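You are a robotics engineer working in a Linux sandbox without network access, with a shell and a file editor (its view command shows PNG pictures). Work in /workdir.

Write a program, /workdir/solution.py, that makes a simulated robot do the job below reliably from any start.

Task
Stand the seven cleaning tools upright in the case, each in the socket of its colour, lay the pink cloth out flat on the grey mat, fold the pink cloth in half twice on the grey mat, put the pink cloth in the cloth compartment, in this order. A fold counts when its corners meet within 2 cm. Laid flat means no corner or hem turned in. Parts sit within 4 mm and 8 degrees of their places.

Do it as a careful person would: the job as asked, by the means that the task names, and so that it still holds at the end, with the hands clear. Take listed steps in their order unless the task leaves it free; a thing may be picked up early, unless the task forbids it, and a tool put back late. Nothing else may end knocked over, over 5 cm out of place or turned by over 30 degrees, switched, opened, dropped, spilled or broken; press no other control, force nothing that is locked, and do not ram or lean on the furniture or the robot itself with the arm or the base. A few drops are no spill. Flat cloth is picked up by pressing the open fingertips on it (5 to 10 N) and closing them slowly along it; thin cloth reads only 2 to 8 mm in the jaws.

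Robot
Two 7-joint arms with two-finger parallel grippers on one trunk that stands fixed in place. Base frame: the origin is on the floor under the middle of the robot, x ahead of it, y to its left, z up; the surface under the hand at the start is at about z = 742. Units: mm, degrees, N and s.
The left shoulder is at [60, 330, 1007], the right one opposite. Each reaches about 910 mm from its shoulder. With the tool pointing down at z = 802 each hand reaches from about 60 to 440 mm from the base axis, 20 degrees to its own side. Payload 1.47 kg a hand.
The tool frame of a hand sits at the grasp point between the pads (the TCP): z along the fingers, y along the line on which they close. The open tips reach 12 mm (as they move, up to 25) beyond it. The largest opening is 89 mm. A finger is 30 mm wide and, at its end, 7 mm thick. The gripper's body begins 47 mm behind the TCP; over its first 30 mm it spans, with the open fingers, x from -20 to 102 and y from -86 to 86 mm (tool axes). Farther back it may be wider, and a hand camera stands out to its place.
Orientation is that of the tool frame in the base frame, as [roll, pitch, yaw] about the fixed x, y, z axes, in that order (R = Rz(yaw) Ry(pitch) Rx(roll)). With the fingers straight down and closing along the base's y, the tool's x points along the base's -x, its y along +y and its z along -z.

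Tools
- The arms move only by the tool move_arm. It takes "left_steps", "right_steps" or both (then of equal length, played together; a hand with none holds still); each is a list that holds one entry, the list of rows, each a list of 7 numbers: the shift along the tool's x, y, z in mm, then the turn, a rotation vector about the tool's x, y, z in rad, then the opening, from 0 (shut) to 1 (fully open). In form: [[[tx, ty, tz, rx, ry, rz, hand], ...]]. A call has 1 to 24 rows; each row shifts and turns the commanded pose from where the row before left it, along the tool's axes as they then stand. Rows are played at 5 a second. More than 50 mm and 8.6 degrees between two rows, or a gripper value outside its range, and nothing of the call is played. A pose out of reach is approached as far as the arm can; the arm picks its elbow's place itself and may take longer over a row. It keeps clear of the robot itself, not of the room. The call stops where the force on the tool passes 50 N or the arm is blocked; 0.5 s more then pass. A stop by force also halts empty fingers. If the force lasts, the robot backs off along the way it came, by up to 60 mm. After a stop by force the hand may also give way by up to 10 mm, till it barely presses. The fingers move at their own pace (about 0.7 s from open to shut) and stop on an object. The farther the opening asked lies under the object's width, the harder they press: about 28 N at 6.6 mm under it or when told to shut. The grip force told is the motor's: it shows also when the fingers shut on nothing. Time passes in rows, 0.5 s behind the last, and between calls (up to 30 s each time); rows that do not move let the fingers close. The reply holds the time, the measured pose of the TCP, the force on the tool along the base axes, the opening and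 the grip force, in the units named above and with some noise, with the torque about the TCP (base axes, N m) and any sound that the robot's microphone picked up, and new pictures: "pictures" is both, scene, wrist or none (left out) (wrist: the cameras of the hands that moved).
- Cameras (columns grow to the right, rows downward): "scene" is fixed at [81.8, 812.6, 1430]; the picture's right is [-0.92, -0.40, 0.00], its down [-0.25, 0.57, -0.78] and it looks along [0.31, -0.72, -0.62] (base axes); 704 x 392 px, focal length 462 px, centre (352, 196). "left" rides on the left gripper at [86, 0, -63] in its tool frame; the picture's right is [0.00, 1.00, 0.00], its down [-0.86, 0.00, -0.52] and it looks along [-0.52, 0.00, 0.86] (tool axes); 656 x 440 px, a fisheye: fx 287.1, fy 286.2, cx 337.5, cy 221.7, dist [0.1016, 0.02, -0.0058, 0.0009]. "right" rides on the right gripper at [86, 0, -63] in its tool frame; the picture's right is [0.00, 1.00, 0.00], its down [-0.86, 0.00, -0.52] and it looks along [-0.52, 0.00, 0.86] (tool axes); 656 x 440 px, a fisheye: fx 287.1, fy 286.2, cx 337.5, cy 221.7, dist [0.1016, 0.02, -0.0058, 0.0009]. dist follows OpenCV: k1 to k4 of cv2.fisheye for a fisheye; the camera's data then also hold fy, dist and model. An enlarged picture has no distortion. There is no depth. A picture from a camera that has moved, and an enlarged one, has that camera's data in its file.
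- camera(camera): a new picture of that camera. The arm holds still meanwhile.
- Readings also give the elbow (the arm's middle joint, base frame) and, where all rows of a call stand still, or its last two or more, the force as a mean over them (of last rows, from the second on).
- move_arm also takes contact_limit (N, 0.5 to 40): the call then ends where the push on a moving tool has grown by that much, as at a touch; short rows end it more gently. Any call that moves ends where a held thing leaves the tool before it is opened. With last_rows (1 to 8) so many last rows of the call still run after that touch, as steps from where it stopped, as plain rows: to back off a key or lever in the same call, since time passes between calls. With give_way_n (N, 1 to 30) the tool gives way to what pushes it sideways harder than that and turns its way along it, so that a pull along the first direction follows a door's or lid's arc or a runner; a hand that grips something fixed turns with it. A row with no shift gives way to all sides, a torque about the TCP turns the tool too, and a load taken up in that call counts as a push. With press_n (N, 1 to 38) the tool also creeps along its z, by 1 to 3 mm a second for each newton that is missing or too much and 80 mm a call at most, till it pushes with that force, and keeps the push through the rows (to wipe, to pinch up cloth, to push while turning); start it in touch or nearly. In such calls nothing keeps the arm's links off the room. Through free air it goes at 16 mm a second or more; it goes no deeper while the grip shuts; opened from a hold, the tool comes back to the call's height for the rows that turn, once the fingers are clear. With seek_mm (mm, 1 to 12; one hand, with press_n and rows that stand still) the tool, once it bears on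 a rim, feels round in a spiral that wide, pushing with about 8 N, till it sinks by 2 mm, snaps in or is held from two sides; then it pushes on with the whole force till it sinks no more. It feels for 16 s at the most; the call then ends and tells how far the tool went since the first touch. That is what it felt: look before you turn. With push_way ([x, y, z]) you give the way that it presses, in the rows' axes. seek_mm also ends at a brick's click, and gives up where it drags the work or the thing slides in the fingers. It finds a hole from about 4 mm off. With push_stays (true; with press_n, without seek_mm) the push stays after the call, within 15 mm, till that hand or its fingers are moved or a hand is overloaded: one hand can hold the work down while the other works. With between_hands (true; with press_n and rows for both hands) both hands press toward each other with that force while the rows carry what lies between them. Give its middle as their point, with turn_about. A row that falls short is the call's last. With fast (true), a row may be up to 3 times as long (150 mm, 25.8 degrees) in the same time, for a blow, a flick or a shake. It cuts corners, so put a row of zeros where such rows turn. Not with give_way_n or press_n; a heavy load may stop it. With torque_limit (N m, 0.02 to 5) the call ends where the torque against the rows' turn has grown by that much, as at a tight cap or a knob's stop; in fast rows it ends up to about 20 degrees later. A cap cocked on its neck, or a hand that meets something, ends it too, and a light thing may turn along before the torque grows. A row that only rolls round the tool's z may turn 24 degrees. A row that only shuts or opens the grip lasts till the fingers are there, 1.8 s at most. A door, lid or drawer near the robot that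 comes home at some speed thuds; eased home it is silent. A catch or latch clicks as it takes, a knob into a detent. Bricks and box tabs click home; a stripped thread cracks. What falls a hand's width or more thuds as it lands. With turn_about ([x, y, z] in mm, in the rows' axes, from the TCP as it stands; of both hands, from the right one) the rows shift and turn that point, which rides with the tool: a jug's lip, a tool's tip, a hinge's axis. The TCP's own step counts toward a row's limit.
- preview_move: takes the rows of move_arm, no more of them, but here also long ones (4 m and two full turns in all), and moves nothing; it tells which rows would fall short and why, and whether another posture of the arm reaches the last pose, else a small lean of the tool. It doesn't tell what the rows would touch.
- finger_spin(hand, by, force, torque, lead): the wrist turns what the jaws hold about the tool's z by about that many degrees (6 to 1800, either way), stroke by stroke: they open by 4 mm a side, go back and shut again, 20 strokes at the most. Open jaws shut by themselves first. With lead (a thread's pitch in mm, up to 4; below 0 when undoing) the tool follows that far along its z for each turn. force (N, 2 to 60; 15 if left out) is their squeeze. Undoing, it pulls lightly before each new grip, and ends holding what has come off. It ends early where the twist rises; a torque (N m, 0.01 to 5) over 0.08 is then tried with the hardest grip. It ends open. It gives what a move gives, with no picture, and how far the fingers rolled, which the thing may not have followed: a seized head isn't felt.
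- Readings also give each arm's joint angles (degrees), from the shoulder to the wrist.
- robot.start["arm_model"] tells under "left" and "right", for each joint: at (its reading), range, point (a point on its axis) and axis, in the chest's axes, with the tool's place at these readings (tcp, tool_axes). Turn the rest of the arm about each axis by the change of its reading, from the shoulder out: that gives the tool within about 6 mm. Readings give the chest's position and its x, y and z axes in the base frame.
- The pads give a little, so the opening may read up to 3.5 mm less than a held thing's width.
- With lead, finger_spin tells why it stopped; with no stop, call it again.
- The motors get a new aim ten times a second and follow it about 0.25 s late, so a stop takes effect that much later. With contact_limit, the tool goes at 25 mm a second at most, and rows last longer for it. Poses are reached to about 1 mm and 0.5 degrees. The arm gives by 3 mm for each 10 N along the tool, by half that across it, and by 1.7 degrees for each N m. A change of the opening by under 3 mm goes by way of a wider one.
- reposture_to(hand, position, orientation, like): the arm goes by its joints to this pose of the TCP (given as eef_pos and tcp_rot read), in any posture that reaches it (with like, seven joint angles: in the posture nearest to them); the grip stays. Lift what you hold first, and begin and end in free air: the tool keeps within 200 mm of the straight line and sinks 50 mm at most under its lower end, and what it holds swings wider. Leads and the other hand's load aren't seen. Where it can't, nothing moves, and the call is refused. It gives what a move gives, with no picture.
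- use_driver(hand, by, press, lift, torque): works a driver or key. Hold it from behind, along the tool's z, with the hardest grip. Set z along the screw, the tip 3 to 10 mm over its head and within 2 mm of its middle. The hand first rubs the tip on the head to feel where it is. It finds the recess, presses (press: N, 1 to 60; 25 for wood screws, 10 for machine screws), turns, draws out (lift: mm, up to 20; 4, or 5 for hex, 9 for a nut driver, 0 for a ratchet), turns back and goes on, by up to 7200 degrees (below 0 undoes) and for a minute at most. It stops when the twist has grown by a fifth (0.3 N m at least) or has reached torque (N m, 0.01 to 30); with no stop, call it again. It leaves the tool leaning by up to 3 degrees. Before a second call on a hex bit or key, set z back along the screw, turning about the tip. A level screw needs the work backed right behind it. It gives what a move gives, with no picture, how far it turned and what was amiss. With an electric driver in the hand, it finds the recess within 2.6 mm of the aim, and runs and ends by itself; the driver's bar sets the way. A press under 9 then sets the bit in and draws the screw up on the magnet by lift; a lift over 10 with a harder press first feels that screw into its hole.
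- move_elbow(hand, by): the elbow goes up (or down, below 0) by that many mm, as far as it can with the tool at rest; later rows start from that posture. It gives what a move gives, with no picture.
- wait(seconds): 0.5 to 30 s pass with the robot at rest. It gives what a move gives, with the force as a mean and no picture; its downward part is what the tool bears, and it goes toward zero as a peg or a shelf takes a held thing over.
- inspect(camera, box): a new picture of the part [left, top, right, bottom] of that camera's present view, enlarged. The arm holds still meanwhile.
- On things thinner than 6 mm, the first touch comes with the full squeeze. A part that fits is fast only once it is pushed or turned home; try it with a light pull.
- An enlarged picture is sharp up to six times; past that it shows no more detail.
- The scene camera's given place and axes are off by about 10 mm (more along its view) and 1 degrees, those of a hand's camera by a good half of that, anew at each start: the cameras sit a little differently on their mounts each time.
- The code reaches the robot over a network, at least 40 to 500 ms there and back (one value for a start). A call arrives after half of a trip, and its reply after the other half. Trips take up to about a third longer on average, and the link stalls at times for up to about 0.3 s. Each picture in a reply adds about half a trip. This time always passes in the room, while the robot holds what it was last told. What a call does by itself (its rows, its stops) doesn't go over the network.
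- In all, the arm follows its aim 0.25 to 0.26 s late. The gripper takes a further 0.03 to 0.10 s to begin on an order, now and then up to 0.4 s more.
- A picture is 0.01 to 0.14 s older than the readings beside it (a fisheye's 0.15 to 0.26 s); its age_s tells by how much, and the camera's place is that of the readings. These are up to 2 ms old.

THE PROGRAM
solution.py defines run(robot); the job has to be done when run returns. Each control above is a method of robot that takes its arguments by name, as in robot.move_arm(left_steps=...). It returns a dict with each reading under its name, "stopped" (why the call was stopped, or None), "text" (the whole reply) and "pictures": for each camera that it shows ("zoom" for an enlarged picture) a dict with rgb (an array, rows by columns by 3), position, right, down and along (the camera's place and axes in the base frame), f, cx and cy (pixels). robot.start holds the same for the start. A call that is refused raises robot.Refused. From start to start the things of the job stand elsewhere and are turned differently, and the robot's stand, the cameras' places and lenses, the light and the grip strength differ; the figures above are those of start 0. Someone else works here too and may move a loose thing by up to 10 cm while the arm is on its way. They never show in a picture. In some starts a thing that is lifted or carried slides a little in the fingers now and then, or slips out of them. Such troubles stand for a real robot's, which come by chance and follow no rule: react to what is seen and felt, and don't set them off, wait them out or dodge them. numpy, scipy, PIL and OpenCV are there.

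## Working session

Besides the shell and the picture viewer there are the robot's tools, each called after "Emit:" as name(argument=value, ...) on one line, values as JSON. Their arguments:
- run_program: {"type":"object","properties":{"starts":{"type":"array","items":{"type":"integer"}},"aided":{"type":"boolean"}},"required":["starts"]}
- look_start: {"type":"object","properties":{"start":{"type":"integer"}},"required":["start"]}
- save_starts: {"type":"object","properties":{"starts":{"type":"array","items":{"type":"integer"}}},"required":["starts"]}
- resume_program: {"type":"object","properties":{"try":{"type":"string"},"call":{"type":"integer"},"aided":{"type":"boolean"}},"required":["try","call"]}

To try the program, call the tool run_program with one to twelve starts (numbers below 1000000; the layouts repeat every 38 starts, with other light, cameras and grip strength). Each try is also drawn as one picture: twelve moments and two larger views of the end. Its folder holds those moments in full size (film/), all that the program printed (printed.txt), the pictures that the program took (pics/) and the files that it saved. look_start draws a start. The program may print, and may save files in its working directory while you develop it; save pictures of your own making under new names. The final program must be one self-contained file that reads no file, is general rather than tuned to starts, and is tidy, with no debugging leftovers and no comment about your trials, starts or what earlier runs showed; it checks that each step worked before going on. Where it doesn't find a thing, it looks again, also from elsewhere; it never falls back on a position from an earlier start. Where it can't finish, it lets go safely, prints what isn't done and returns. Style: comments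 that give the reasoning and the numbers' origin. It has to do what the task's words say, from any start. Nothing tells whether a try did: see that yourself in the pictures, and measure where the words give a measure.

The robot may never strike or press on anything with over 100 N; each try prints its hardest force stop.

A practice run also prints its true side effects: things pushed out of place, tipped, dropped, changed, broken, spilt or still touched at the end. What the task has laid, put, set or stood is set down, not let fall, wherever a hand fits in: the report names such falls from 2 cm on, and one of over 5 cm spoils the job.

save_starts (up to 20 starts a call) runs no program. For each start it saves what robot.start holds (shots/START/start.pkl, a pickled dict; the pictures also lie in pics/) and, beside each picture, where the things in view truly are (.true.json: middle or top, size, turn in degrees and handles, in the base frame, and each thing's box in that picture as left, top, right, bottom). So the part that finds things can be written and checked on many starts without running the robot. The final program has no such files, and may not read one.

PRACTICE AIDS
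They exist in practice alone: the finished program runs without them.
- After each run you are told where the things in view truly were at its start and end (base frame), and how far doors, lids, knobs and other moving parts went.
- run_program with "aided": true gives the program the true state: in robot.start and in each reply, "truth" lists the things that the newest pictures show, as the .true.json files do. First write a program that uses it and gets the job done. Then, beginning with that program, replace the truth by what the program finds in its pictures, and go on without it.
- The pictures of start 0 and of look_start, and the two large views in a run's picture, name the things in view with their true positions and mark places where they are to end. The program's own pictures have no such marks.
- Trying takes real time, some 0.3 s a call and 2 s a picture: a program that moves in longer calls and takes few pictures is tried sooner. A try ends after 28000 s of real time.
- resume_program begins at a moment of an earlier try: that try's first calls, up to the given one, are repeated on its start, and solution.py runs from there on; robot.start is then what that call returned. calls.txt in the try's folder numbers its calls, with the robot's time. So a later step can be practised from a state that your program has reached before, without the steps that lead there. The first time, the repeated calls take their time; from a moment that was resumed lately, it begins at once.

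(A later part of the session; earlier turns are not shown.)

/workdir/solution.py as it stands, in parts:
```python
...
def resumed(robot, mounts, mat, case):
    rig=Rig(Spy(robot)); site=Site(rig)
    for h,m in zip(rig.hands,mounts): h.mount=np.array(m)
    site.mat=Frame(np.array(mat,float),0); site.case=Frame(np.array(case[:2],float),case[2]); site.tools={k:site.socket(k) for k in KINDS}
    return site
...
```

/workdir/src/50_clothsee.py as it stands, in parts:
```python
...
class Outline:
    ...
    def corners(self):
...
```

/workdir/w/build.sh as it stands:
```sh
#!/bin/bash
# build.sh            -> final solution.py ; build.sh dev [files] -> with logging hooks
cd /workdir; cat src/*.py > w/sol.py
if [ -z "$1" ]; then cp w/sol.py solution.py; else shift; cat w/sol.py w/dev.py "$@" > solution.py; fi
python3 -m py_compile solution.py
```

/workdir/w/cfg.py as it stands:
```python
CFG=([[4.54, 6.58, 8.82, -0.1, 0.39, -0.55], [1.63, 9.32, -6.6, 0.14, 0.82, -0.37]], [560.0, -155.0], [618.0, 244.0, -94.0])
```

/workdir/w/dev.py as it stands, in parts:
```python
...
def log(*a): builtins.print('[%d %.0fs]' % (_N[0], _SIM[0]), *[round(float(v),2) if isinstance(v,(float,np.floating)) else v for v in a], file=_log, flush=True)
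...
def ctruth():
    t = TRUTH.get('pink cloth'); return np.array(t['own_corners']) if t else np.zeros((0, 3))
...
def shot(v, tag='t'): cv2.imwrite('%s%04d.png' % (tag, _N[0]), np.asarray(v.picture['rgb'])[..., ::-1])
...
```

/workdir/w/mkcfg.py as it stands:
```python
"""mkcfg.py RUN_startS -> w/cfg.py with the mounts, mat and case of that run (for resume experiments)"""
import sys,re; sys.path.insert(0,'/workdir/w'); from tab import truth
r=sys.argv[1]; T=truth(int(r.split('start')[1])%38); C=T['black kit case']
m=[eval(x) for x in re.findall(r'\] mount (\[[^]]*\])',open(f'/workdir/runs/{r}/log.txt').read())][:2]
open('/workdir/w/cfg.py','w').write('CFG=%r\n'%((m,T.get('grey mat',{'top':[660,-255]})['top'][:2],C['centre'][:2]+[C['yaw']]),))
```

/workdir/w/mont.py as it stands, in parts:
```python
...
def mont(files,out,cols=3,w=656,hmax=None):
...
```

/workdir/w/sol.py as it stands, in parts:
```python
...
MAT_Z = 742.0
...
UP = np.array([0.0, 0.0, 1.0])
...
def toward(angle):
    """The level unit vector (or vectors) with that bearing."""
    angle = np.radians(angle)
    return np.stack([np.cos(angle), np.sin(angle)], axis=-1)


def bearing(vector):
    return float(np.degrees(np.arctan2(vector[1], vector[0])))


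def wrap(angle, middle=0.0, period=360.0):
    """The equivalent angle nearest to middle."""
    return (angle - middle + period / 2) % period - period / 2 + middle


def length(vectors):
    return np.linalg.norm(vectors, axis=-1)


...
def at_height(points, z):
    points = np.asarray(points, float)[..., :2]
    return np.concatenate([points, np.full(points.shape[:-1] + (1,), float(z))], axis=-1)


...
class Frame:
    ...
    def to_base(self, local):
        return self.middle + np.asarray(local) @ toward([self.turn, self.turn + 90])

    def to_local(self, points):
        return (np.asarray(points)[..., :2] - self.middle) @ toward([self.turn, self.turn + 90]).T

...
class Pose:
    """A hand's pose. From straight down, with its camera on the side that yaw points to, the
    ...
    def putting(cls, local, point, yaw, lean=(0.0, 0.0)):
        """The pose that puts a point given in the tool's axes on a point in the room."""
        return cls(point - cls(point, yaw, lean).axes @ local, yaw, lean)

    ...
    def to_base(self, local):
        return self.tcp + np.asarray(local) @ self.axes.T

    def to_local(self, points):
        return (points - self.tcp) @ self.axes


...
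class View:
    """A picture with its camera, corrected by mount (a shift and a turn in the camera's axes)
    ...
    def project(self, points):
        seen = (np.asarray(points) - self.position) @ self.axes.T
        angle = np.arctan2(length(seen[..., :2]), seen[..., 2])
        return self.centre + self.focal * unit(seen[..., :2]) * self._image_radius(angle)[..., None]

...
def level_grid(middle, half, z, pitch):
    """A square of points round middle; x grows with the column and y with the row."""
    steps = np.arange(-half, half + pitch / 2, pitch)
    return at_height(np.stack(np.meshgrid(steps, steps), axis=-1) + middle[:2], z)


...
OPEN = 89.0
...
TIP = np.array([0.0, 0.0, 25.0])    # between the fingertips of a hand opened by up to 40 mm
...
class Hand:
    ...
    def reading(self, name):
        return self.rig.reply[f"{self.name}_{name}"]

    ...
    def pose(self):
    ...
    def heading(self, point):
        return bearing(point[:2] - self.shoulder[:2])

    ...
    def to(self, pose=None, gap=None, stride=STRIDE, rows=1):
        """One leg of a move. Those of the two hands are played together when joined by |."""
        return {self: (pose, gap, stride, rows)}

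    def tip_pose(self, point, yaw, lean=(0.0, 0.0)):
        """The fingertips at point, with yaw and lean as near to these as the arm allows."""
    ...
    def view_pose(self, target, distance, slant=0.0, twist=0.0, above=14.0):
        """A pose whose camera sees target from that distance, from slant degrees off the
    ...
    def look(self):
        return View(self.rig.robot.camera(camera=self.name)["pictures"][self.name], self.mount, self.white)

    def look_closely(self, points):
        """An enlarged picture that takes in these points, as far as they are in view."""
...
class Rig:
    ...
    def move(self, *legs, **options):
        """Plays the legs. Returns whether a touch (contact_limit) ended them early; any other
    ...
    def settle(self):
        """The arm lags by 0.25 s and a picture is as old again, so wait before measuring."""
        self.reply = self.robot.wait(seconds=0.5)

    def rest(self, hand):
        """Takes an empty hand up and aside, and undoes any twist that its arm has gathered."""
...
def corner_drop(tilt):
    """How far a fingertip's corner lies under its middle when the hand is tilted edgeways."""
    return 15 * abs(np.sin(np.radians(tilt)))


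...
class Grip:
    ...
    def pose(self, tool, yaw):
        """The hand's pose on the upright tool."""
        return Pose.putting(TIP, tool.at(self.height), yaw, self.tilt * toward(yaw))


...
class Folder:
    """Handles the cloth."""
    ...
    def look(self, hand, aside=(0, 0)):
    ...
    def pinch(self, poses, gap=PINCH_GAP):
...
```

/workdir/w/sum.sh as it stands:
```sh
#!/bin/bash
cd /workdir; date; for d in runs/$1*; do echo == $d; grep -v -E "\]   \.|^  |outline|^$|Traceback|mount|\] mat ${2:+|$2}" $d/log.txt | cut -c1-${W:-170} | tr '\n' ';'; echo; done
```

Emit:
resume_program(try="015_start7", call=134, aided=true)

```text
start 7: the program ran to its end; ended at 450 s after 78 calls; force stops 0; side effects: none; picture: runs/016_start7/film.png
truly, at the start (base frame, mm): black kit case middle [618.0, 244.0, 755.0], turned -94.0 degrees; blue screen spray middle [405.0, 447.0, 788.0], turned 42.0 degrees; red air duster middle [441.0, 161.0, 792.0], turned -107.0 degrees; purple dropper bottle middle [427.0, 94.0, 779.0], turned -81.0 degrees; yellow keyboard brush middle [385.0, 283.0, 783.0], turned -88.0 degrees; green gel pot middle [462.0, 235.0, 768.0], turned 141.0 degrees; orange swab tube middle [383.0, 205.0, 782.0], turned 174.0 degrees; teal lens pen middle [472.0, 94.0, 778.0], turned 41.0 degrees; pink cloth middle [587.0, -113.0, 760.0], its own corners [[494.0, -69.0, 757.0], [564.0, -99.0, 743.0], [570.0, -166.0, 765.0], [652.0, -12.0, 743.0]], 32% lying open; grey mat top [560.0, -155.0, 742.0], turned -90.0 degrees; cloth compartment top [615.0, 189.0, 746.0], turned -94.0 degrees
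truly, at the end (base frame, mm): black kit case middle [621.0, 244.0, 755.0], turned -93.0 degrees; blue screen spray middle [405.0, 447.0, 788.0], turned 42.0 degrees; red air duster middle [441.0, 161.0, 792.0], turned -107.0 degrees; purple dropper bottle middle [427.0, 94.0, 779.0], turned -81.0 degrees; yellow keyboard brush middle [385.0, 283.0, 783.0], turned -88.0 degrees; green gel pot middle [462.0, 235.0, 768.0], turned 141.0 degrees; orange swab tube middle [383.0, 205.0, 782.0], turned 174.0 degrees; teal lens pen middle [472.0, 94.0, 778.0], turned 41.0 degrees; pink cloth middle [598.0, 181.0, 761.0], its own corners [[513.0, 121.0, 741.0], [706.0, 146.0, 771.0], [534.0, 154.0, 775.0], [530.0, 191.0, 747.0]], 32% lying open; grey mat top [560.0, -155.0, 742.0], turned -90.0 degrees; cloth compartment top [619.0, 189.0, 746.0], turned -93.0 degrees
truly, parts that move: light switch rocker turns from -7 (shut) to 7 (open) degrees: 7 at the start, 7 to 7 on the way, 7 at the end
```

```bash
cd /workdir; cat > w/cs.sh <<'E'
#!/bin/bash
cd /workdir; W=${W:-220} w/sum.sh $1 "$2" | sed -E 's/nearest corner \(tool axes from tip\)//g; s/np.float64//g; s/array//g; s/([0-9]\.[0-9]{2})[0-9]+/\1/g; s/\.0([],])/\1/g; s/ +/ /g; s/ [0-9]+s\]/]/g; s/\[ /[/g; s/ \]/]/g; s/left/L/g; s/right/R/g; s/, /,/g'
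E
chmod +x w/cs.sh; ls -d runs/016*; w/cs.sh 016; grep outline runs/016*/log.txt; python3 w/mont.py 5 390 $(ls runs/016*/[oct]0*.png | awk -F/ '{print substr($NF,2) " " $0}' | sort | cut -d' ' -f2)
```

```text
runs/016_start7
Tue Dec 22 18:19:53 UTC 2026
== runs/016_start7
[7] quad [[385.95,-278.26],[656.37,-320.15],[697.79,-43.17],[422.98,-15.09]];[10] stroked [[422,-18,743],[385,-278,744],[654,-317,743],[692,-48,743]];[14] pressed [[422,-18,743],[393,-272,759],[654,-317,743],[692,-48,743]];[29] pinched L 1.8 [-0.3 0.4 -5.9];[31] pinched R 2.4 [0.3 -0.1 -16.6];[32] held [[691,-51,757],[655,-309,768],[647,-314,743],[677,-46,743]] [([692. ,-51. ,751.9]),([654.7,-307.9,750.7])];[41] quad [[544.72,-309.65],[660.42,-323.62],[703.67,-47.23],[567.49,-27.46]];[49] pinched R 2.5 [16.9 -4.9 -40.1];[54] held [[702,-79,761],[660,-20,764],[724,-171,743],[677,-45,743]] [634.7 -43.3 761.];[60] quad [[562.19,-192.85],[716.33,-212.09],[697.63,-30.50],[582.78,-32.99]];[60] stow [((-10.07),(-94.0)),((-0.30),(-4.0)),((-4.79),(86.0)),((0.03),np.float6;[69] pinched L 2.4 [28.7 -11.1 -4.8];
[7 298s] outline area 1.03 open 0.97 top 759.0 truth [[422, -18, 743], [401, -266, 759], [654, -317, 743], [692, -48, 743]]
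[18 318s] outline area 1.03 open 0.97 top 759.0 truth [[422, -18, 743], [393, -272, 759], [654, -317, 743], [692, -48, 743]]
[41 370s] outline area 0.48 open 0.47 top 782.0 truth [[684, -53, 764], [665, -303, 768], [646, -314, 743], [678, -45, 743]]
[60 405s] outline area 0.32 open 0.31 top 780.0 truth [[702, -79, 761], [661, -16, 743], [724, -171, 743], [677, -45, 743]]
[78 450s] outline area 0.38 open 0.32 top 795.0 truth [[513, 121, 741], [706, 146, 771], [534, 154, 775], [530, 191, 747]]
```

View /workdir/w/a.png

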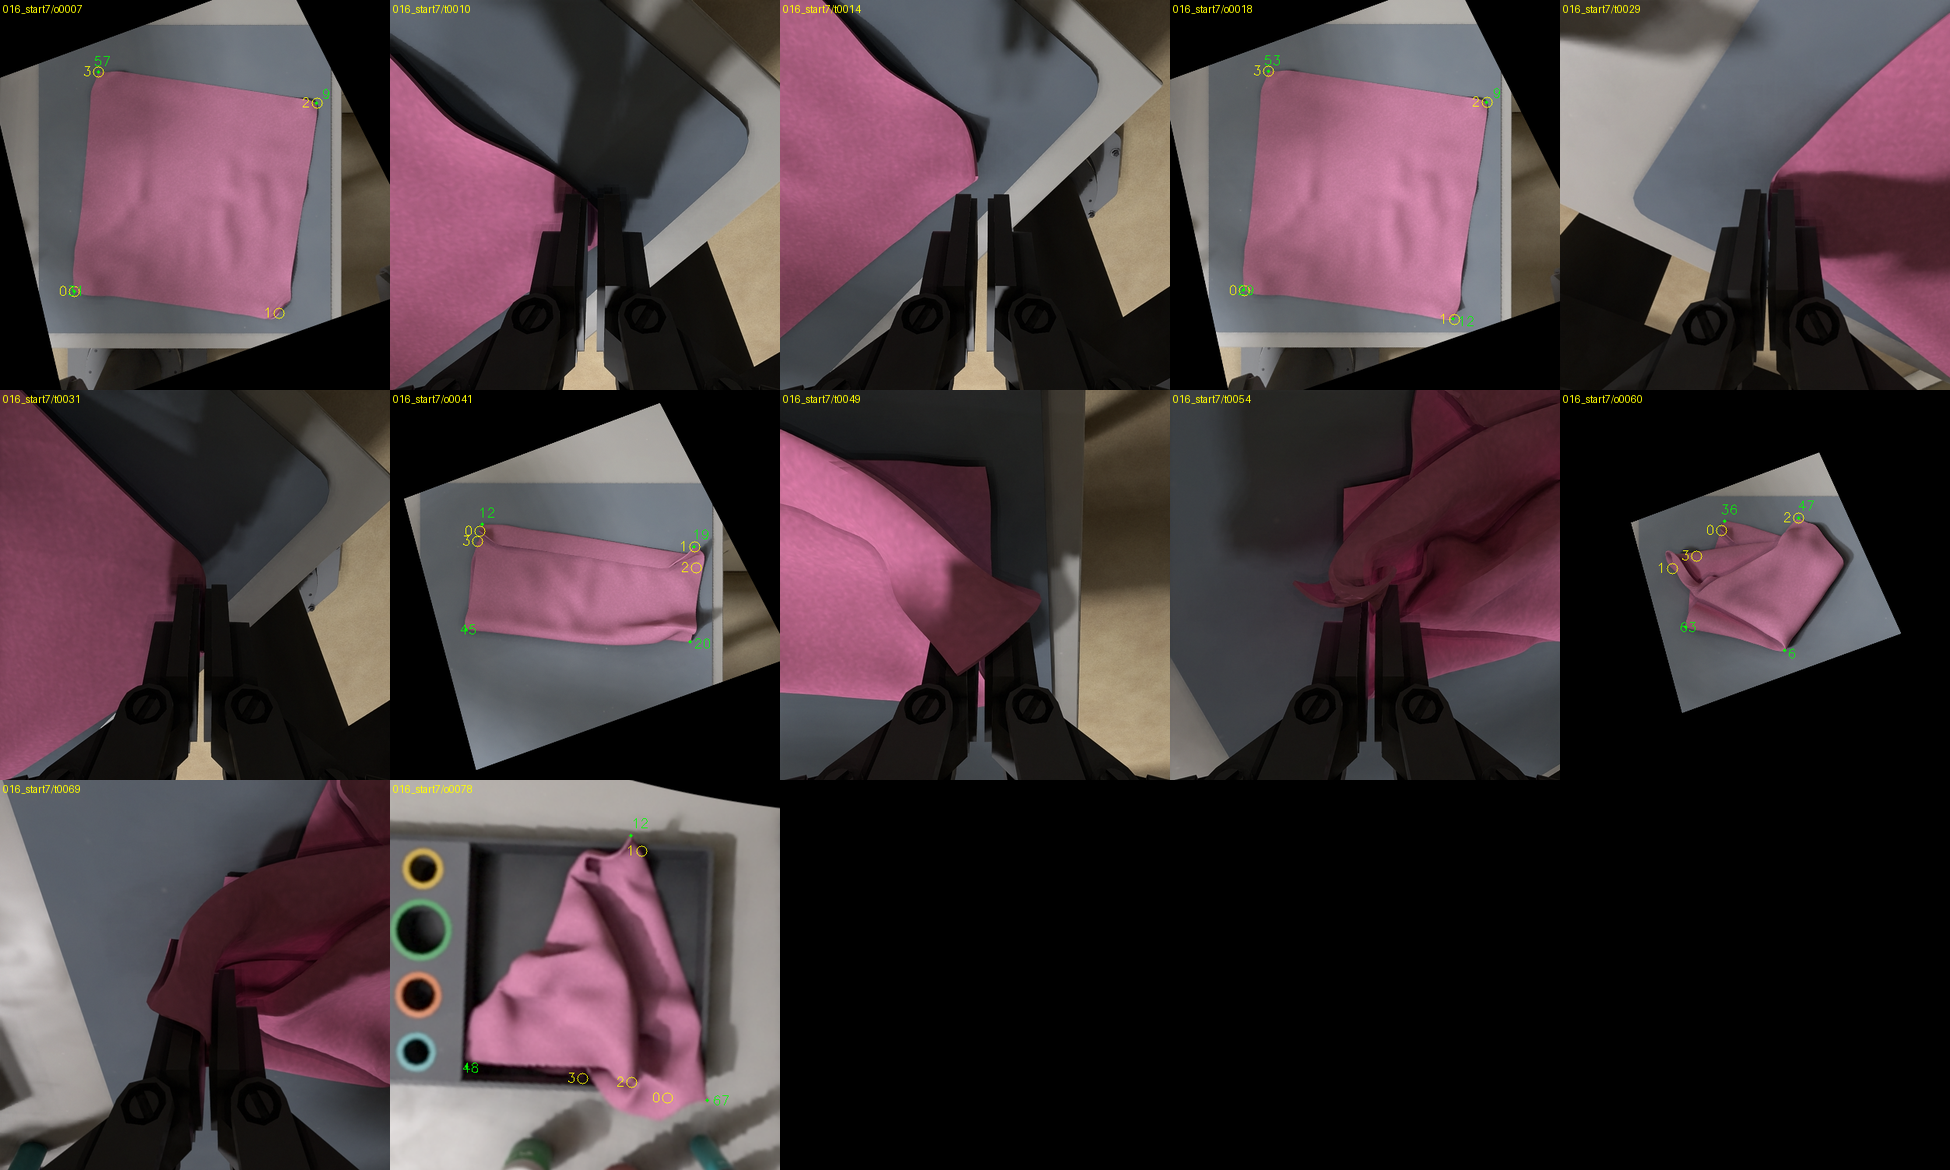

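```bash
cd /workdir; sed -n '1,5p' w/exp4.py > w/res.py; cat > w/film.sh <<'E'
#!/bin/bash
# film.sh cols width kinds runglob... -> w/a.png of saved o/c/t pictures in order
cd /workdir; c=$1; w=$2; k=$3; shift 3; python3 w/mont.py $c $w $(for r in "$@"; do for d in runs/$r; do ls $d/[$k]0*.png | awk -F/ '{print substr($NF,2) " " $0}' | sort | cut -d' ' -f2 | tail -${T:-999}; done; done)
E
chmod +x w/film.sh; cat >> w/res.py <<'E'
def trial(site, specs, press=7, lift=35):
    """specs: hand -> (corner index, depth, gap, off, tilt, flat)"""
    rig=site.rig; C=ctruth(); mid=np.array(TRUTH['pink cloth']['centre']); P={}; G={}
    for h,(i,depth,gap,off,tilt,flat) in specs.items():
        u=INW[i]; yaw=wrap(u+off+90,h.heading(C[i]),180); t=tilt*np.sign(np.cos(np.radians(yaw-h.heading(C[i]))))
        lean=t*toward(yaw)+flat*toward(u+off); G[h]=gap
        P[h]=Pose.putting(TIP,at_height(C[i][:2]+depth*toward(u)+(8*np.sign(t)*toward(yaw) if off==0 else 0),MAT_Z+corner_drop(tilt)+abs(np.sin(np.radians(flat)))*(gap/2+7)),yaw,lean)
    legs=lambda rise=None,gap=None,**k: dict(it for h,p in P.items() for it in h.to(None if rise is None else p+rise*UP,G[h] if gap=='g' else gap,**k).items())
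    rig.move(legs(60,'g'),legs(8,stride=20)); rig.move(legs(rows=5),legs(gap=0,rows=3),legs(rows=1),press_n=press)
    rig.move(legs(10,stride=5),legs(lift,stride=15)); rig.settle()
    for h in P:
        shot(h.look_closely(h.pose.to_base(TIP + np.array([[0, -45, -25], [20, 60, 45]])))); log('T',h.name[0],specs[h],press,'g',h.gap,*[h.pose.to_local(c)-TIP for c in ctruth() if length(c-h.tip)<90])
    rig.move(legs(5,stride=12),legs(gap=20,rows=2),legs(60,stride=25)); h.look(); log(' z',ctruth()[:,2]-742)
E
cat > w/exp4.py <<'E'
INW={0:-53,1:37,2:127,3:-143}
def run(robot):
    site=resumed(robot,*CFG); rig=site.rig; L,R=rig.hands; f=Folder(site)
    try:
        f.look(R)
        for a,b in [((6,14,0,0,0),(8,20,90,0,0)),((10,10,0,0,0),(4,20,0,0,0)),((12,16,90,20,0),(10,16,0,20,0)),((8,16,0,0,15),(8,16,0,0,-15)),((8,16,45,0,0),(6,16,90,30,0))]:
            trial(site,{L:(0,*a),R:(2,*b)})
    except Exception:
        log(traceback.format_exc()); rig.robot.wait(seconds=1); rig.robot.camera(camera='scene')
E
w/build.sh dev w/cfg.py w/res.py w/exp4.py
```

```text
(no output)
```

Emit:
resume_program(try="015_start7", call=134, aided=true)

```text
start 7: the program ran to its end; ended at 396 s after 48 calls; force stops 0; side effects: none; picture: runs/017_start7/film.png
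truly, at the start (base frame, mm): black kit case middle [618.0, 244.0, 755.0], turned -94.0 degrees; blue screen spray middle [405.0, 447.0, 788.0], turned 42.0 degrees; red air duster middle [441.0, 161.0, 792.0], turned -107.0 degrees; purple dropper bottle middle [427.0, 94.0, 779.0], turned -81.0 degrees; yellow keyboard brush middle [385.0, 283.0, 783.0], turned -88.0 degrees; green gel pot middle [462.0, 235.0, 768.0], turned 141.0 degrees; orange swab tube middle [383.0, 205.0, 782.0], turned 174.0 degrees; teal lens pen middle [472.0, 94.0, 778.0], turned 41.0 degrees; pink cloth middle [587.0, -113.0, 760.0], its own corners [[494.0, -69.0, 757.0], [564.0, -99.0, 743.0], [570.0, -166.0, 765.0], [652.0, -12.0, 743.0]], 32% lying open; grey mat top [560.0, -155.0, 742.0], turned -90.0 degrees; cloth compartment top [615.0, 189.0, 746.0], turned -94.0 degrees
truly, at the end (base frame, mm): black kit case middle [618.0, 244.0, 755.0], turned -94.0 degrees; blue screen spray middle [405.0, 447.0, 788.0], turned 42.0 degrees; red air duster middle [441.0, 161.0, 792.0], turned -107.0 degrees; purple dropper bottle middle [427.0, 94.0, 779.0], turned -81.0 degrees; yellow keyboard brush middle [385.0, 283.0, 783.0], turned -88.0 degrees; green gel pot middle [462.0, 235.0, 768.0], turned 141.0 degrees; orange swab tube middle [383.0, 205.0, 782.0], turned 174.0 degrees; teal lens pen middle [472.0, 94.0, 778.0], turned 41.0 degrees; pink cloth middle [540.0, -168.0, 745.0], its own corners [[422.0, -12.0, 752.0], [413.0, -269.0, 759.0], [664.0, -322.0, 758.0], [682.0, -60.0, 743.0]], 89% lying open; grey mat top [560.0, -155.0, 742.0], turned -90.0 degrees; cloth compartment top [615.0, 189.0, 746.0], turned -94.0 degrees; light switch rocker middle [886.0, -330.0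, 1143.0], turned to 7.0 degrees (shut -7.0, open 7.0)
truly, parts that move: light switch rocker turns from -7 (shut) to 7 (open) degrees: 7 at the start, 7 to 7 on the way, 7 at the end
```

```bash
cd /workdir; w/cs.sh 017 | tr ';' '\n'; w/film.sh 5 300 t '017*'
```

```text
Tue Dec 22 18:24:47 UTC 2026
== runs/017_start7
[13] T l (0,6,14,0,0,0) 7 g 0.0 [2.5 -6.7 26.]
[14] T r (2,8,20,90,0,0) 7 g 1.3 [6.9 -0.6 11.2]
[16] z [5. 17. 1. 1.]
[21] T l (0,10,10,0,0,0) 7 g 0.1 [-0.1 -8.4 27.]
[22] T r (2,4,20,0,0,0) 7 g 0.1 [0.9 3.2 28.6]
[24] z [4. 17. 1. 1.]
[29] T l (0,12,16,90,20,0) 7 g 0.0 [-23.7 0.6 26.9]
[30] T r (2,10,16,0,20,0) 7 g 0.2 [-12.2 7.5 33.2]
[32] z [4. 17. 1. 1.]
[37] T l (0,8,16,0,0,15) 7 g 0.2 [-1.8 -9.8 30.9]
[38] T r (2,8,16,0,0,-15) 7 g 0.0 [-1.3 1.5 35.7]
[40] z [4. 17. 1. 1.]
[45] T l (0,8,16,45,0,0) 7 g 2.0 [-3.8 -0.4 -5.2]
[46] T r (2,6,16,90,30,0) 7 g 1.9 [7. -0.1 -1.7]
[48] z [10. 17. 16. 1.]
```

View /workdir/w/a.png

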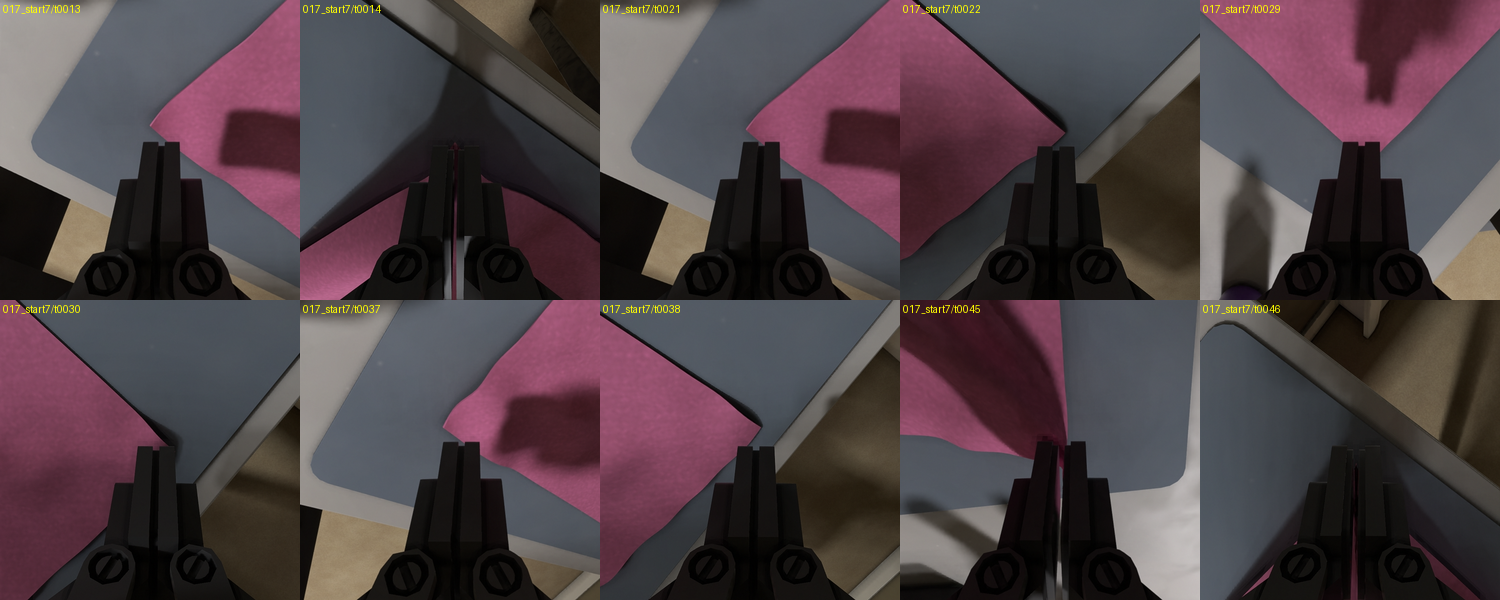

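```bash
cd /workdir
cat >> w/res.py <<'E'
def sceneshot(site, pts=None):
    rig=site.rig
    if not hasattr(site,'sv'): site.sv=View(rig.robot.camera(camera='scene')['pictures']['scene'],np.zeros(6))
    if pts is None: pts=np.r_[at_height(site.mat.corners(np.array([320,320])),742),at_height(site.mat.corners(np.array([100,300])),900)]
    p=site.sv.project(pts); shot(View(rig.robot.inspect(camera='scene',box=[int(v) for v in (*p.min(0),*p.max(0))])['pictures']['zoom'],np.zeros(6)))
def sideshot(site,hand,p,size=110):
    rig=site.rig; p=at_height(p,750); rig.move(hand.to(hand.view_pose(p,260,56),OPEN)); rig.settle(); shot(hand.look_closely(np.r_[level_grid(p,size,742,size),level_grid(p,size,780,size)]))
E
cat > w/exp4.py <<'E'
INW={0:-53,1:37,2:127,3:-143}
def fold1(self, outline, depth=11, gap=36):
        rig, quad = self.rig, outline.quad
        ends = {rig.left: quad[[3, 2]], rig.right: quad[[0, 1]]}
        way = bearing(quad[1] + quad[2] - quad[0] - quad[3])
        poses = {}
        for hand, (start, end) in ends.items():
            closing = way - 45 * hand.side
            poses[hand] = Pose.putting(TIP,at_height(start + depth * toward(closing),MAT_Z),closing-90)
        self.pinch(poses, gap)
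        def legs(a, up=0, on=0, **options):
            leg = {}; share=(1-np.cos(np.radians(a)))/2; height=16+104*np.sin(np.radians(a))+up
            for hand, (start, end) in ends.items():
                point = start + share * (end - start) + 9 * toward(way - 90 * hand.side) + (5 - 17 * share+on) * toward(way)
                leg |= hand.to(hand.tip_pose(at_height(point, MAT_Z + height), poses[hand].yaw + 45 * hand.side * min(1, a/60), -max(0,a-90)/2*toward(way)), **options)
            return leg
        for aa in ((30,50,70,90),(110,130,145),(160,180)):
            rig.move(*(legs(a, stride=22) for a in aa)); sceneshot(self.site); log('held', ctruth().tolist(), [(h.tip,h.pose.lean,h.reading('force')) for h in rig.hands])
        rig.move(legs(180, gap=24, rows=3)); sceneshot(self.site)
        rig.move(legs(180, 15,20, stride=10), legs(180, 100,20))
def run(robot):
    site=resumed(robot,*CFG); rig=site.rig; L,R=rig.hands; f=Folder(site)
    try:
        fold1(f,f.look(R)); rig.rest(L); sceneshot(site); o=f.look(R); log(ctruth().tolist(),TRUTH['pink cloth']['top_z'])
        sideshot(site,R,o.middle); rig.move(R.to(R.pose+100*UP))
        for a,b,p in [((35,40,0,0,0),(28,40,90,0,0),7),((13,40,0,0,7),(45,60,0,0,0),10)]:
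            trial(site,{L:(3,*a),R:(2,*b)},p,45)
    except Exception:
        log(traceback.format_exc()); rig.robot.wait(seconds=1); rig.robot.camera(camera='scene')
E
w/build.sh dev w/cfg.py w/res.py w/exp4.py
```

```text
(no output)
```

Emit:
resume_program(try="015_start7", call=134, aided=true)

```text
start 7: the program ran to its end; ended at 408 s after 58 calls; force stops 0; side effects: none; picture: runs/018_start7/film.png
truly, at the start (base frame, mm): black kit case middle [618.0, 244.0, 755.0], turned -94.0 degrees; blue screen spray middle [405.0, 447.0, 788.0], turned 42.0 degrees; red air duster middle [441.0, 161.0, 792.0], turned -107.0 degrees; purple dropper bottle middle [427.0, 94.0, 779.0], turned -81.0 degrees; yellow keyboard brush middle [385.0, 283.0, 783.0], turned -88.0 degrees; green gel pot middle [462.0, 235.0, 768.0], turned 141.0 degrees; orange swab tube middle [383.0, 205.0, 782.0], turned 174.0 degrees; teal lens pen middle [472.0, 94.0, 778.0], turned 41.0 degrees; pink cloth middle [587.0, -113.0, 760.0], its own corners [[494.0, -69.0, 757.0], [564.0, -99.0, 743.0], [570.0, -166.0, 765.0], [652.0, -12.0, 743.0]], 32% lying open; grey mat top [560.0, -155.0, 742.0], turned -90.0 degrees; cloth compartment top [615.0, 189.0, 746.0], turned -94.0 degrees
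truly, at the end (base frame, mm): black kit case middle [618.0, 244.0, 755.0], turned -94.0 degrees; blue screen spray middle [405.0, 447.0, 788.0], turned 42.0 degrees; red air duster middle [441.0, 161.0, 792.0], turned -107.0 degrees; purple dropper bottle middle [427.0, 94.0, 779.0], turned -81.0 degrees; yellow keyboard brush middle [385.0, 283.0, 783.0], turned -88.0 degrees; green gel pot middle [462.0, 235.0, 768.0], turned 141.0 degrees; orange swab tube middle [383.0, 205.0, 782.0], turned 174.0 degrees; teal lens pen middle [472.0, 94.0, 778.0], turned 41.0 degrees; pink cloth middle [619.0, -178.0, 747.0], its own corners [[714.0, -64.0, 745.0], [642.0, -294.0, 744.0], [640.0, -308.0, 743.0], [665.0, -40.0, 743.0]], 47% lying open; grey mat top [560.0, -155.0, 742.0], turned -90.0 degrees; cloth compartment top [615.0, 189.0, 746.0], turned -94.0 degrees; light switch rocker middle [886.0, -330.0, 1143.0], turned to 7.0 degrees (shut -7.0, open 7.0)
truly, parts that move: light switch rocker turns from -7 (shut) to 7 (open) degrees: 7 at the start, 7 to 7 on the way, 7 at the end
```

```bash
cd /workdir; W=330 w/cs.sh 018 | tr ';' '\n'; w/film.sh 4 450 to '018*'
```

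```text
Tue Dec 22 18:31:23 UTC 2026
== runs/018_start7
[18] pinched L 1.9 [4.7 -0. -9.3]
[20] pinched R 1.7 [-0. 0.4 -12.7]
[23] held [[555,-43,869],[519,-290,874],[641,-307,743],[668,-41,743]] [(([555.9,-38.3,860.1]),([-0.2,0.]),[-0.7,-4.8,1.2]),(([519. ,-290.2,860.9]),([0.1,0.2]),[0.9,5.3,0.5])]
[25] held [[662,-49,828],[627,-305,829],[641,-307,743],[668,-41,743]] [(([661.8,-46.3,818.8]),([-4.1,-10.9]),[-1,-4.5,0.6]),(([621. ,-304.4,817.4]),([-27.7,3.5]),[1,4.6,-0.3])]
[27] held [[683,-52,767],[652,-312,770],[641,-307,743],[668,-41,743]] [(([682.7,-50.6,757.7]),([-3.9,-19.3]),[-0.6,-5.1,-0.5]),(([646.7,-310.8,758.9]),([-23.5,6.5]),[1.2,4.4,-0.1])]
[38] [[715,-55,743],[676,-320,743],[641,-308,743],[667,-42,743]] 764.0
[47] T l (3,35,40,0,0,0) 7 g 0.3 [48.9 -56. 35.7] [2.9 -38.1 36.2]
[48] T r (2,28,40,90,0,0) 7 g 1.7 [46.8 7.6 24.5] [28.3 -2.7 38.5]
[50] z [1. 1. 1. 1.]
[55] T l (3,13,40,0,0,7) 10 g 1.2 [37.3 19.8 -33.9] [-0.6 -16.7 35.2]
[56] T r (2,45,60,0,0,0) 10 g 3.5 [13.9 35.4 32.7] [4.1 46.8 35.6]
[58] z [3. 2. 1. 1.]
```

View /workdir/w/a.png

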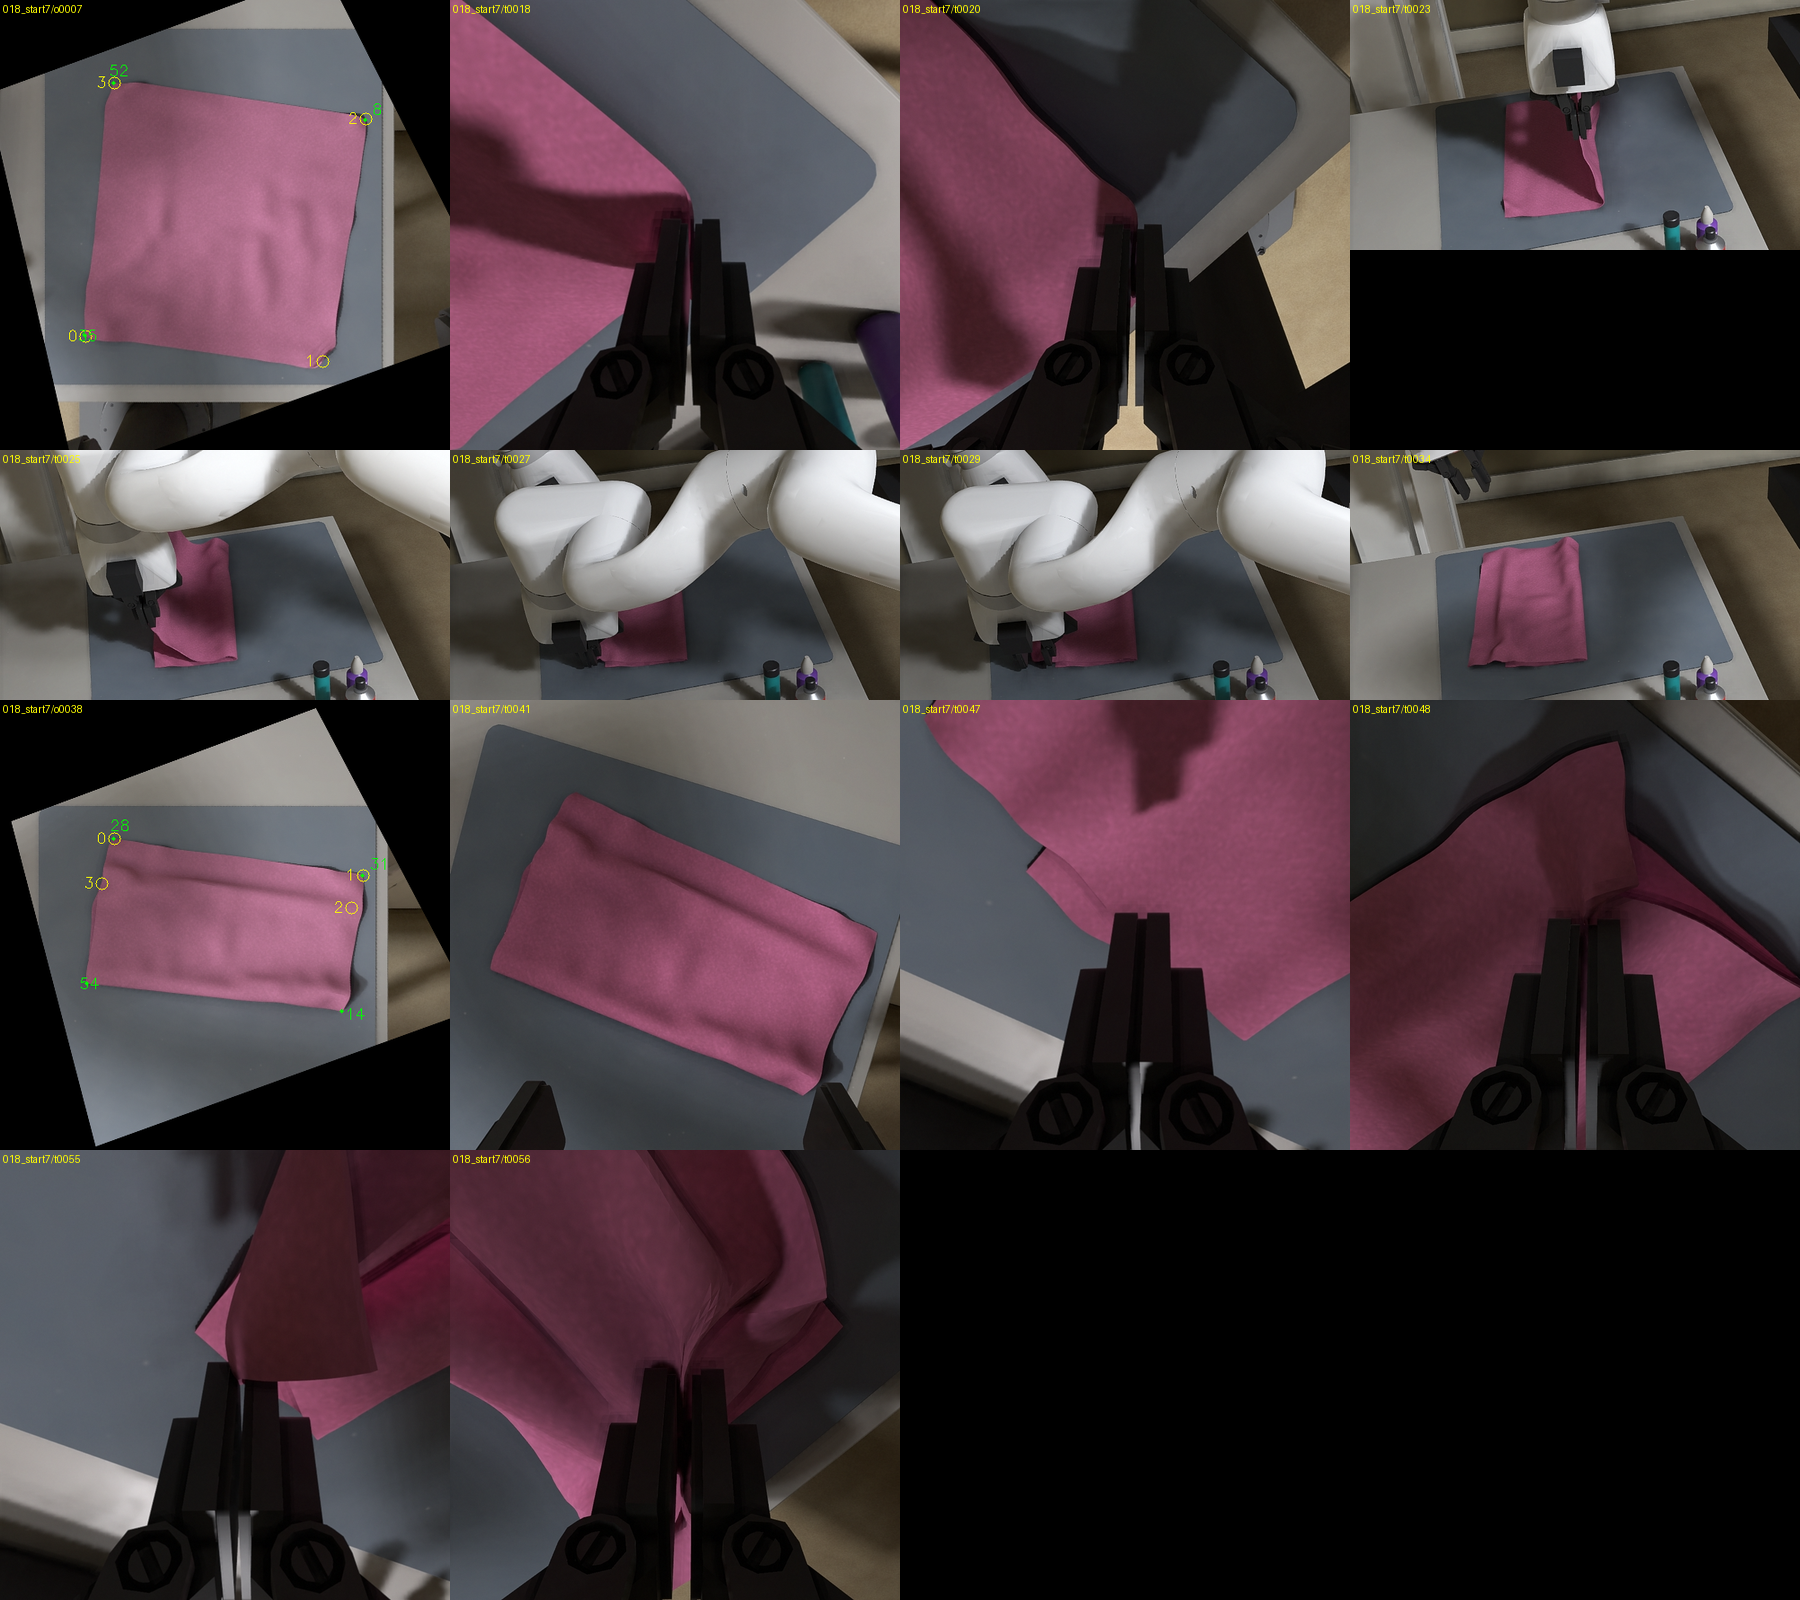

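```bash
cd /workdir; cat >> w/res.py <<'E'
def fold1(self, outline, depth=11, gap=36):
        rig, quad = self.rig, outline.quad
        ends = {rig.left: quad[[3, 2]], rig.right: quad[[0, 1]]}
        way = bearing(quad[1] + quad[2] - quad[0] - quad[3])
        poses = {}
        for hand, (start, end) in ends.items():
            closing = way - 45 * hand.side
            poses[hand] = Pose.putting(TIP,at_height(start + depth * toward(closing),MAT_Z),closing-90)
        self.pinch(poses, gap); log('after pinch',ctruth().tolist())
        def legs(a, up=0, on=0, **options):
            leg = {}; share=(1-np.cos(np.radians(a)))/2; height=16+94*np.sin(np.radians(a))**1.3+up
            for hand, (start, end) in ends.items():
                point = start + share * (end - start) + 10 * toward(way - 90 * hand.side) + (10 - 40 * share**2+on) * toward(way)
                leg |= hand.to(hand.tip_pose(at_height(point, MAT_Z + height), poses[hand].yaw + 45 * hand.side * min(1, a/60), -max(0,a-90)/2*toward(way)), **options)
            return leg
        for aa in ((30,50,70,90),(110,130,145,160,180)):
            rig.move(*(legs(a, stride=22) for a in aa)); shot(rig.left.look(),'s');shot(rig.right.look(),'s'); log('held', ctruth().tolist(), [(h.tip,h.reading('force')[1]) for h in rig.hands])
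            for h in ends: ends[h][1]=min(ctruth(),key=lambda c:length(c[:2]-ends[h][1])+3*c[2])[:2]
        rig.move(legs(180, gap=24, rows=3))
        rig.move(legs(180, 15,20, stride=10), legs(180, 100,20))
def trial2(site, specs, press=7, lift=50):
    """specs: hand -> (point, inward, bite, gap, flat)"""
    rig=site.rig; P={}; G={}
    for h,(p,u,bite,gap,flat) in specs.items():
        yaw=wrap(u+90,h.heading(p),180); G[h]=gap
        P[h]=Pose.putting(TIP,at_height(p+(bite-gap/2)*toward(u),MAT_Z+abs(np.sin(np.radians(flat)))*(gap/2+7)),yaw,flat*toward(u))
    legs=lambda rise=None,gap=None,**k: dict(it for h,p in P.items() for it in h.to(None if rise is None else p+rise*UP+at_height(rise/4*toward(specs[h][1]),0),G[h] if gap=='g' else gap,**k).items())
    rig.move(legs(60,'g'),legs(4,stride=20)); rig.move(legs(rows=5),legs(gap=0,rows=5),legs(rows=1),press_n=press)
    rig.move(legs(10,stride=5),legs(lift,stride=15)); rig.settle()
    for h in P:
        shot(h.look_closely(h.pose.to_base(TIP + np.array([[0, -55, -30], [85, 75, 35]])))); log('T',h.name[0],specs[h][2:],press,'g',h.gap,h.reading('grasp_force'),*[h.pose.to_local(c)-TIP for c in ctruth() if length(c-h.tip)<130])
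    rig.move(legs(8,stride=12),legs(gap=50,rows=2),legs(60,stride=25)); h.look(); log(' z',ctruth().tolist())
E
cat > w/exp4.py <<'E'
def run(robot):
    site=resumed(robot,*CFG); rig=site.rig; L,R=rig.hands; f=Folder(site)
    try:
        fold1(f,f.look(R))
        for a,b,p in [((50,56,5),(68,56,0),10),((34,40,7),(50,56,0),10),((44,32,0),(34,40,0),10)]:
            rig.rest(L); q=f.look(R).quad; l,r=q[2:].mean(0),q[:2].mean(0)
            trial2(site,{L:(l,bearing(r-l),*a),R:(r,bearing(l-r),*b)},p)
    except Exception:
        log(traceback.format_exc()); rig.robot.wait(seconds=1); rig.robot.camera(camera='scene')
E
w/build.sh dev w/cfg.py w/res.py w/exp4.py
```

```text
(no output)
```

Emit:
resume_program(try="015_start7", call=134, aided=true)

```text
start 7: the program ran to its end; ended at 444 s after 69 calls; force stops 0; side effects: kit cloth is still touched; picture: runs/019_start7/film.png
truly, at the start (base frame, mm): black kit case middle [618.0, 244.0, 755.0], turned -94.0 degrees; blue screen spray middle [405.0, 447.0, 788.0], turned 42.0 degrees; red air duster middle [441.0, 161.0, 792.0], turned -107.0 degrees; purple dropper bottle middle [427.0, 94.0, 779.0], turned -81.0 degrees; yellow keyboard brush middle [385.0, 283.0, 783.0], turned -88.0 degrees; green gel pot middle [462.0, 235.0, 768.0], turned 141.0 degrees; orange swab tube middle [383.0, 205.0, 782.0], turned 174.0 degrees; teal lens pen middle [472.0, 94.0, 778.0], turned 41.0 degrees; pink cloth middle [587.0, -113.0, 760.0], its own corners [[494.0, -69.0, 757.0], [564.0, -99.0, 743.0], [570.0, -166.0, 765.0], [652.0, -12.0, 743.0]], 32% lying open; grey mat top [560.0, -155.0, 742.0], turned -90.0 degrees; cloth compartment top [615.0, 189.0, 746.0], turned -94.0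 degrees
truly, at the end (base frame, mm): black kit case middle [618.0, 244.0, 755.0], turned -94.0 degrees; blue screen spray middle [405.0, 447.0, 788.0], turned 42.0 degrees; red air duster middle [441.0, 161.0, 792.0], turned -107.0 degrees; purple dropper bottle middle [427.0, 94.0, 779.0], turned -81.0 degrees; yellow keyboard brush middle [385.0, 283.0, 783.0], turned -88.0 degrees; green gel pot middle [462.0, 235.0, 768.0], turned 141.0 degrees; orange swab tube middle [383.0, 205.0, 782.0], turned 174.0 degrees; teal lens pen middle [472.0, 94.0, 778.0], turned 41.0 degrees; pink cloth middle [598.0, -177.0, 751.0], its own corners [[628.0, -62.0, 756.0], [624.0, -297.0, 786.0], [646.0, -295.0, 743.0], [654.0, -45.0, 743.0]], 41% lying open; grey mat top [560.0, -155.0, 742.0], turned -90.0 degrees; cloth compartment top [615.0, 189.0, 746.0], turned -94.0 degrees
truly, parts that move: light switch rocker turns from -7 (shut) to 7 (open) degrees: 7 at the start, 7 to 7 on the way, 7 at the end
```

```bash
cd /workdir; W=330 w/cs.sh 019 | tr ';' '\n'; grep outline runs/019*/log.txt | sed -n 2p; w/film.sh 5 380 tos '019*'
```

```text
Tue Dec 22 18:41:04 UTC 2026
== runs/019_start7
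[18] pinched L 2.4 [1.6 0.2 -4.9]
[20] pinched R 1.8 [0.8 -0.1 -15.4]
[20] after pinch [[424,-21,770],[393,-271,786],[648,-310,743],[680,-44,743]]
[23] held [[561,-41,858],[522,-292,866],[648,-310,743],[673,-43,743]] [(([561.6,-40.5,851.1]),-1.1),(([522.3,-291.9,851.2]),0.9)]
[26] held [[642,-46,767],[627,-296,770],[648,-310,743],[673,-43,743]] [(([640.8,-48.2,760.1]),0.0),(([618.5,-294.1,756.9]),0.2)]
[41] T l (50,56,5) 10 g 3.6 5.1 [22.9 16.3 -15.1] [48.2 -17.8 5.2]
[42] T r (68,56,0) 10 g 3.0 3.7 [52.5 11.9 -7.9] [67.4 36.8 43.9]
[44] z [[631,-54,765],[635,-291,758],[651,-303,743],[652,-42,743]]
[55] T l (34,40,7) 10 g 3.3 21.7 [30.6 17.8 -18.8] [47. -14.5 7.3]
[56] T r (50,56,0) 10 g 3.4 22.2 [38.8 19.9 -20.8] [56.2 20.9 17.2]
[58] z [[633,-59,764],[633,-292,768],[638,-300,743],[654,-45,743]]
<run_path>.Slipped: stopped in row 5 (L hand): the held thing L the tool
 the commanded pose is now the measured one

[36 360s] outline area 0.52 open 0.5 top 765.0 truth [[632, -46, 761], [635, -297, 765], [649, -311, 743], [673, -43, 743]]
```

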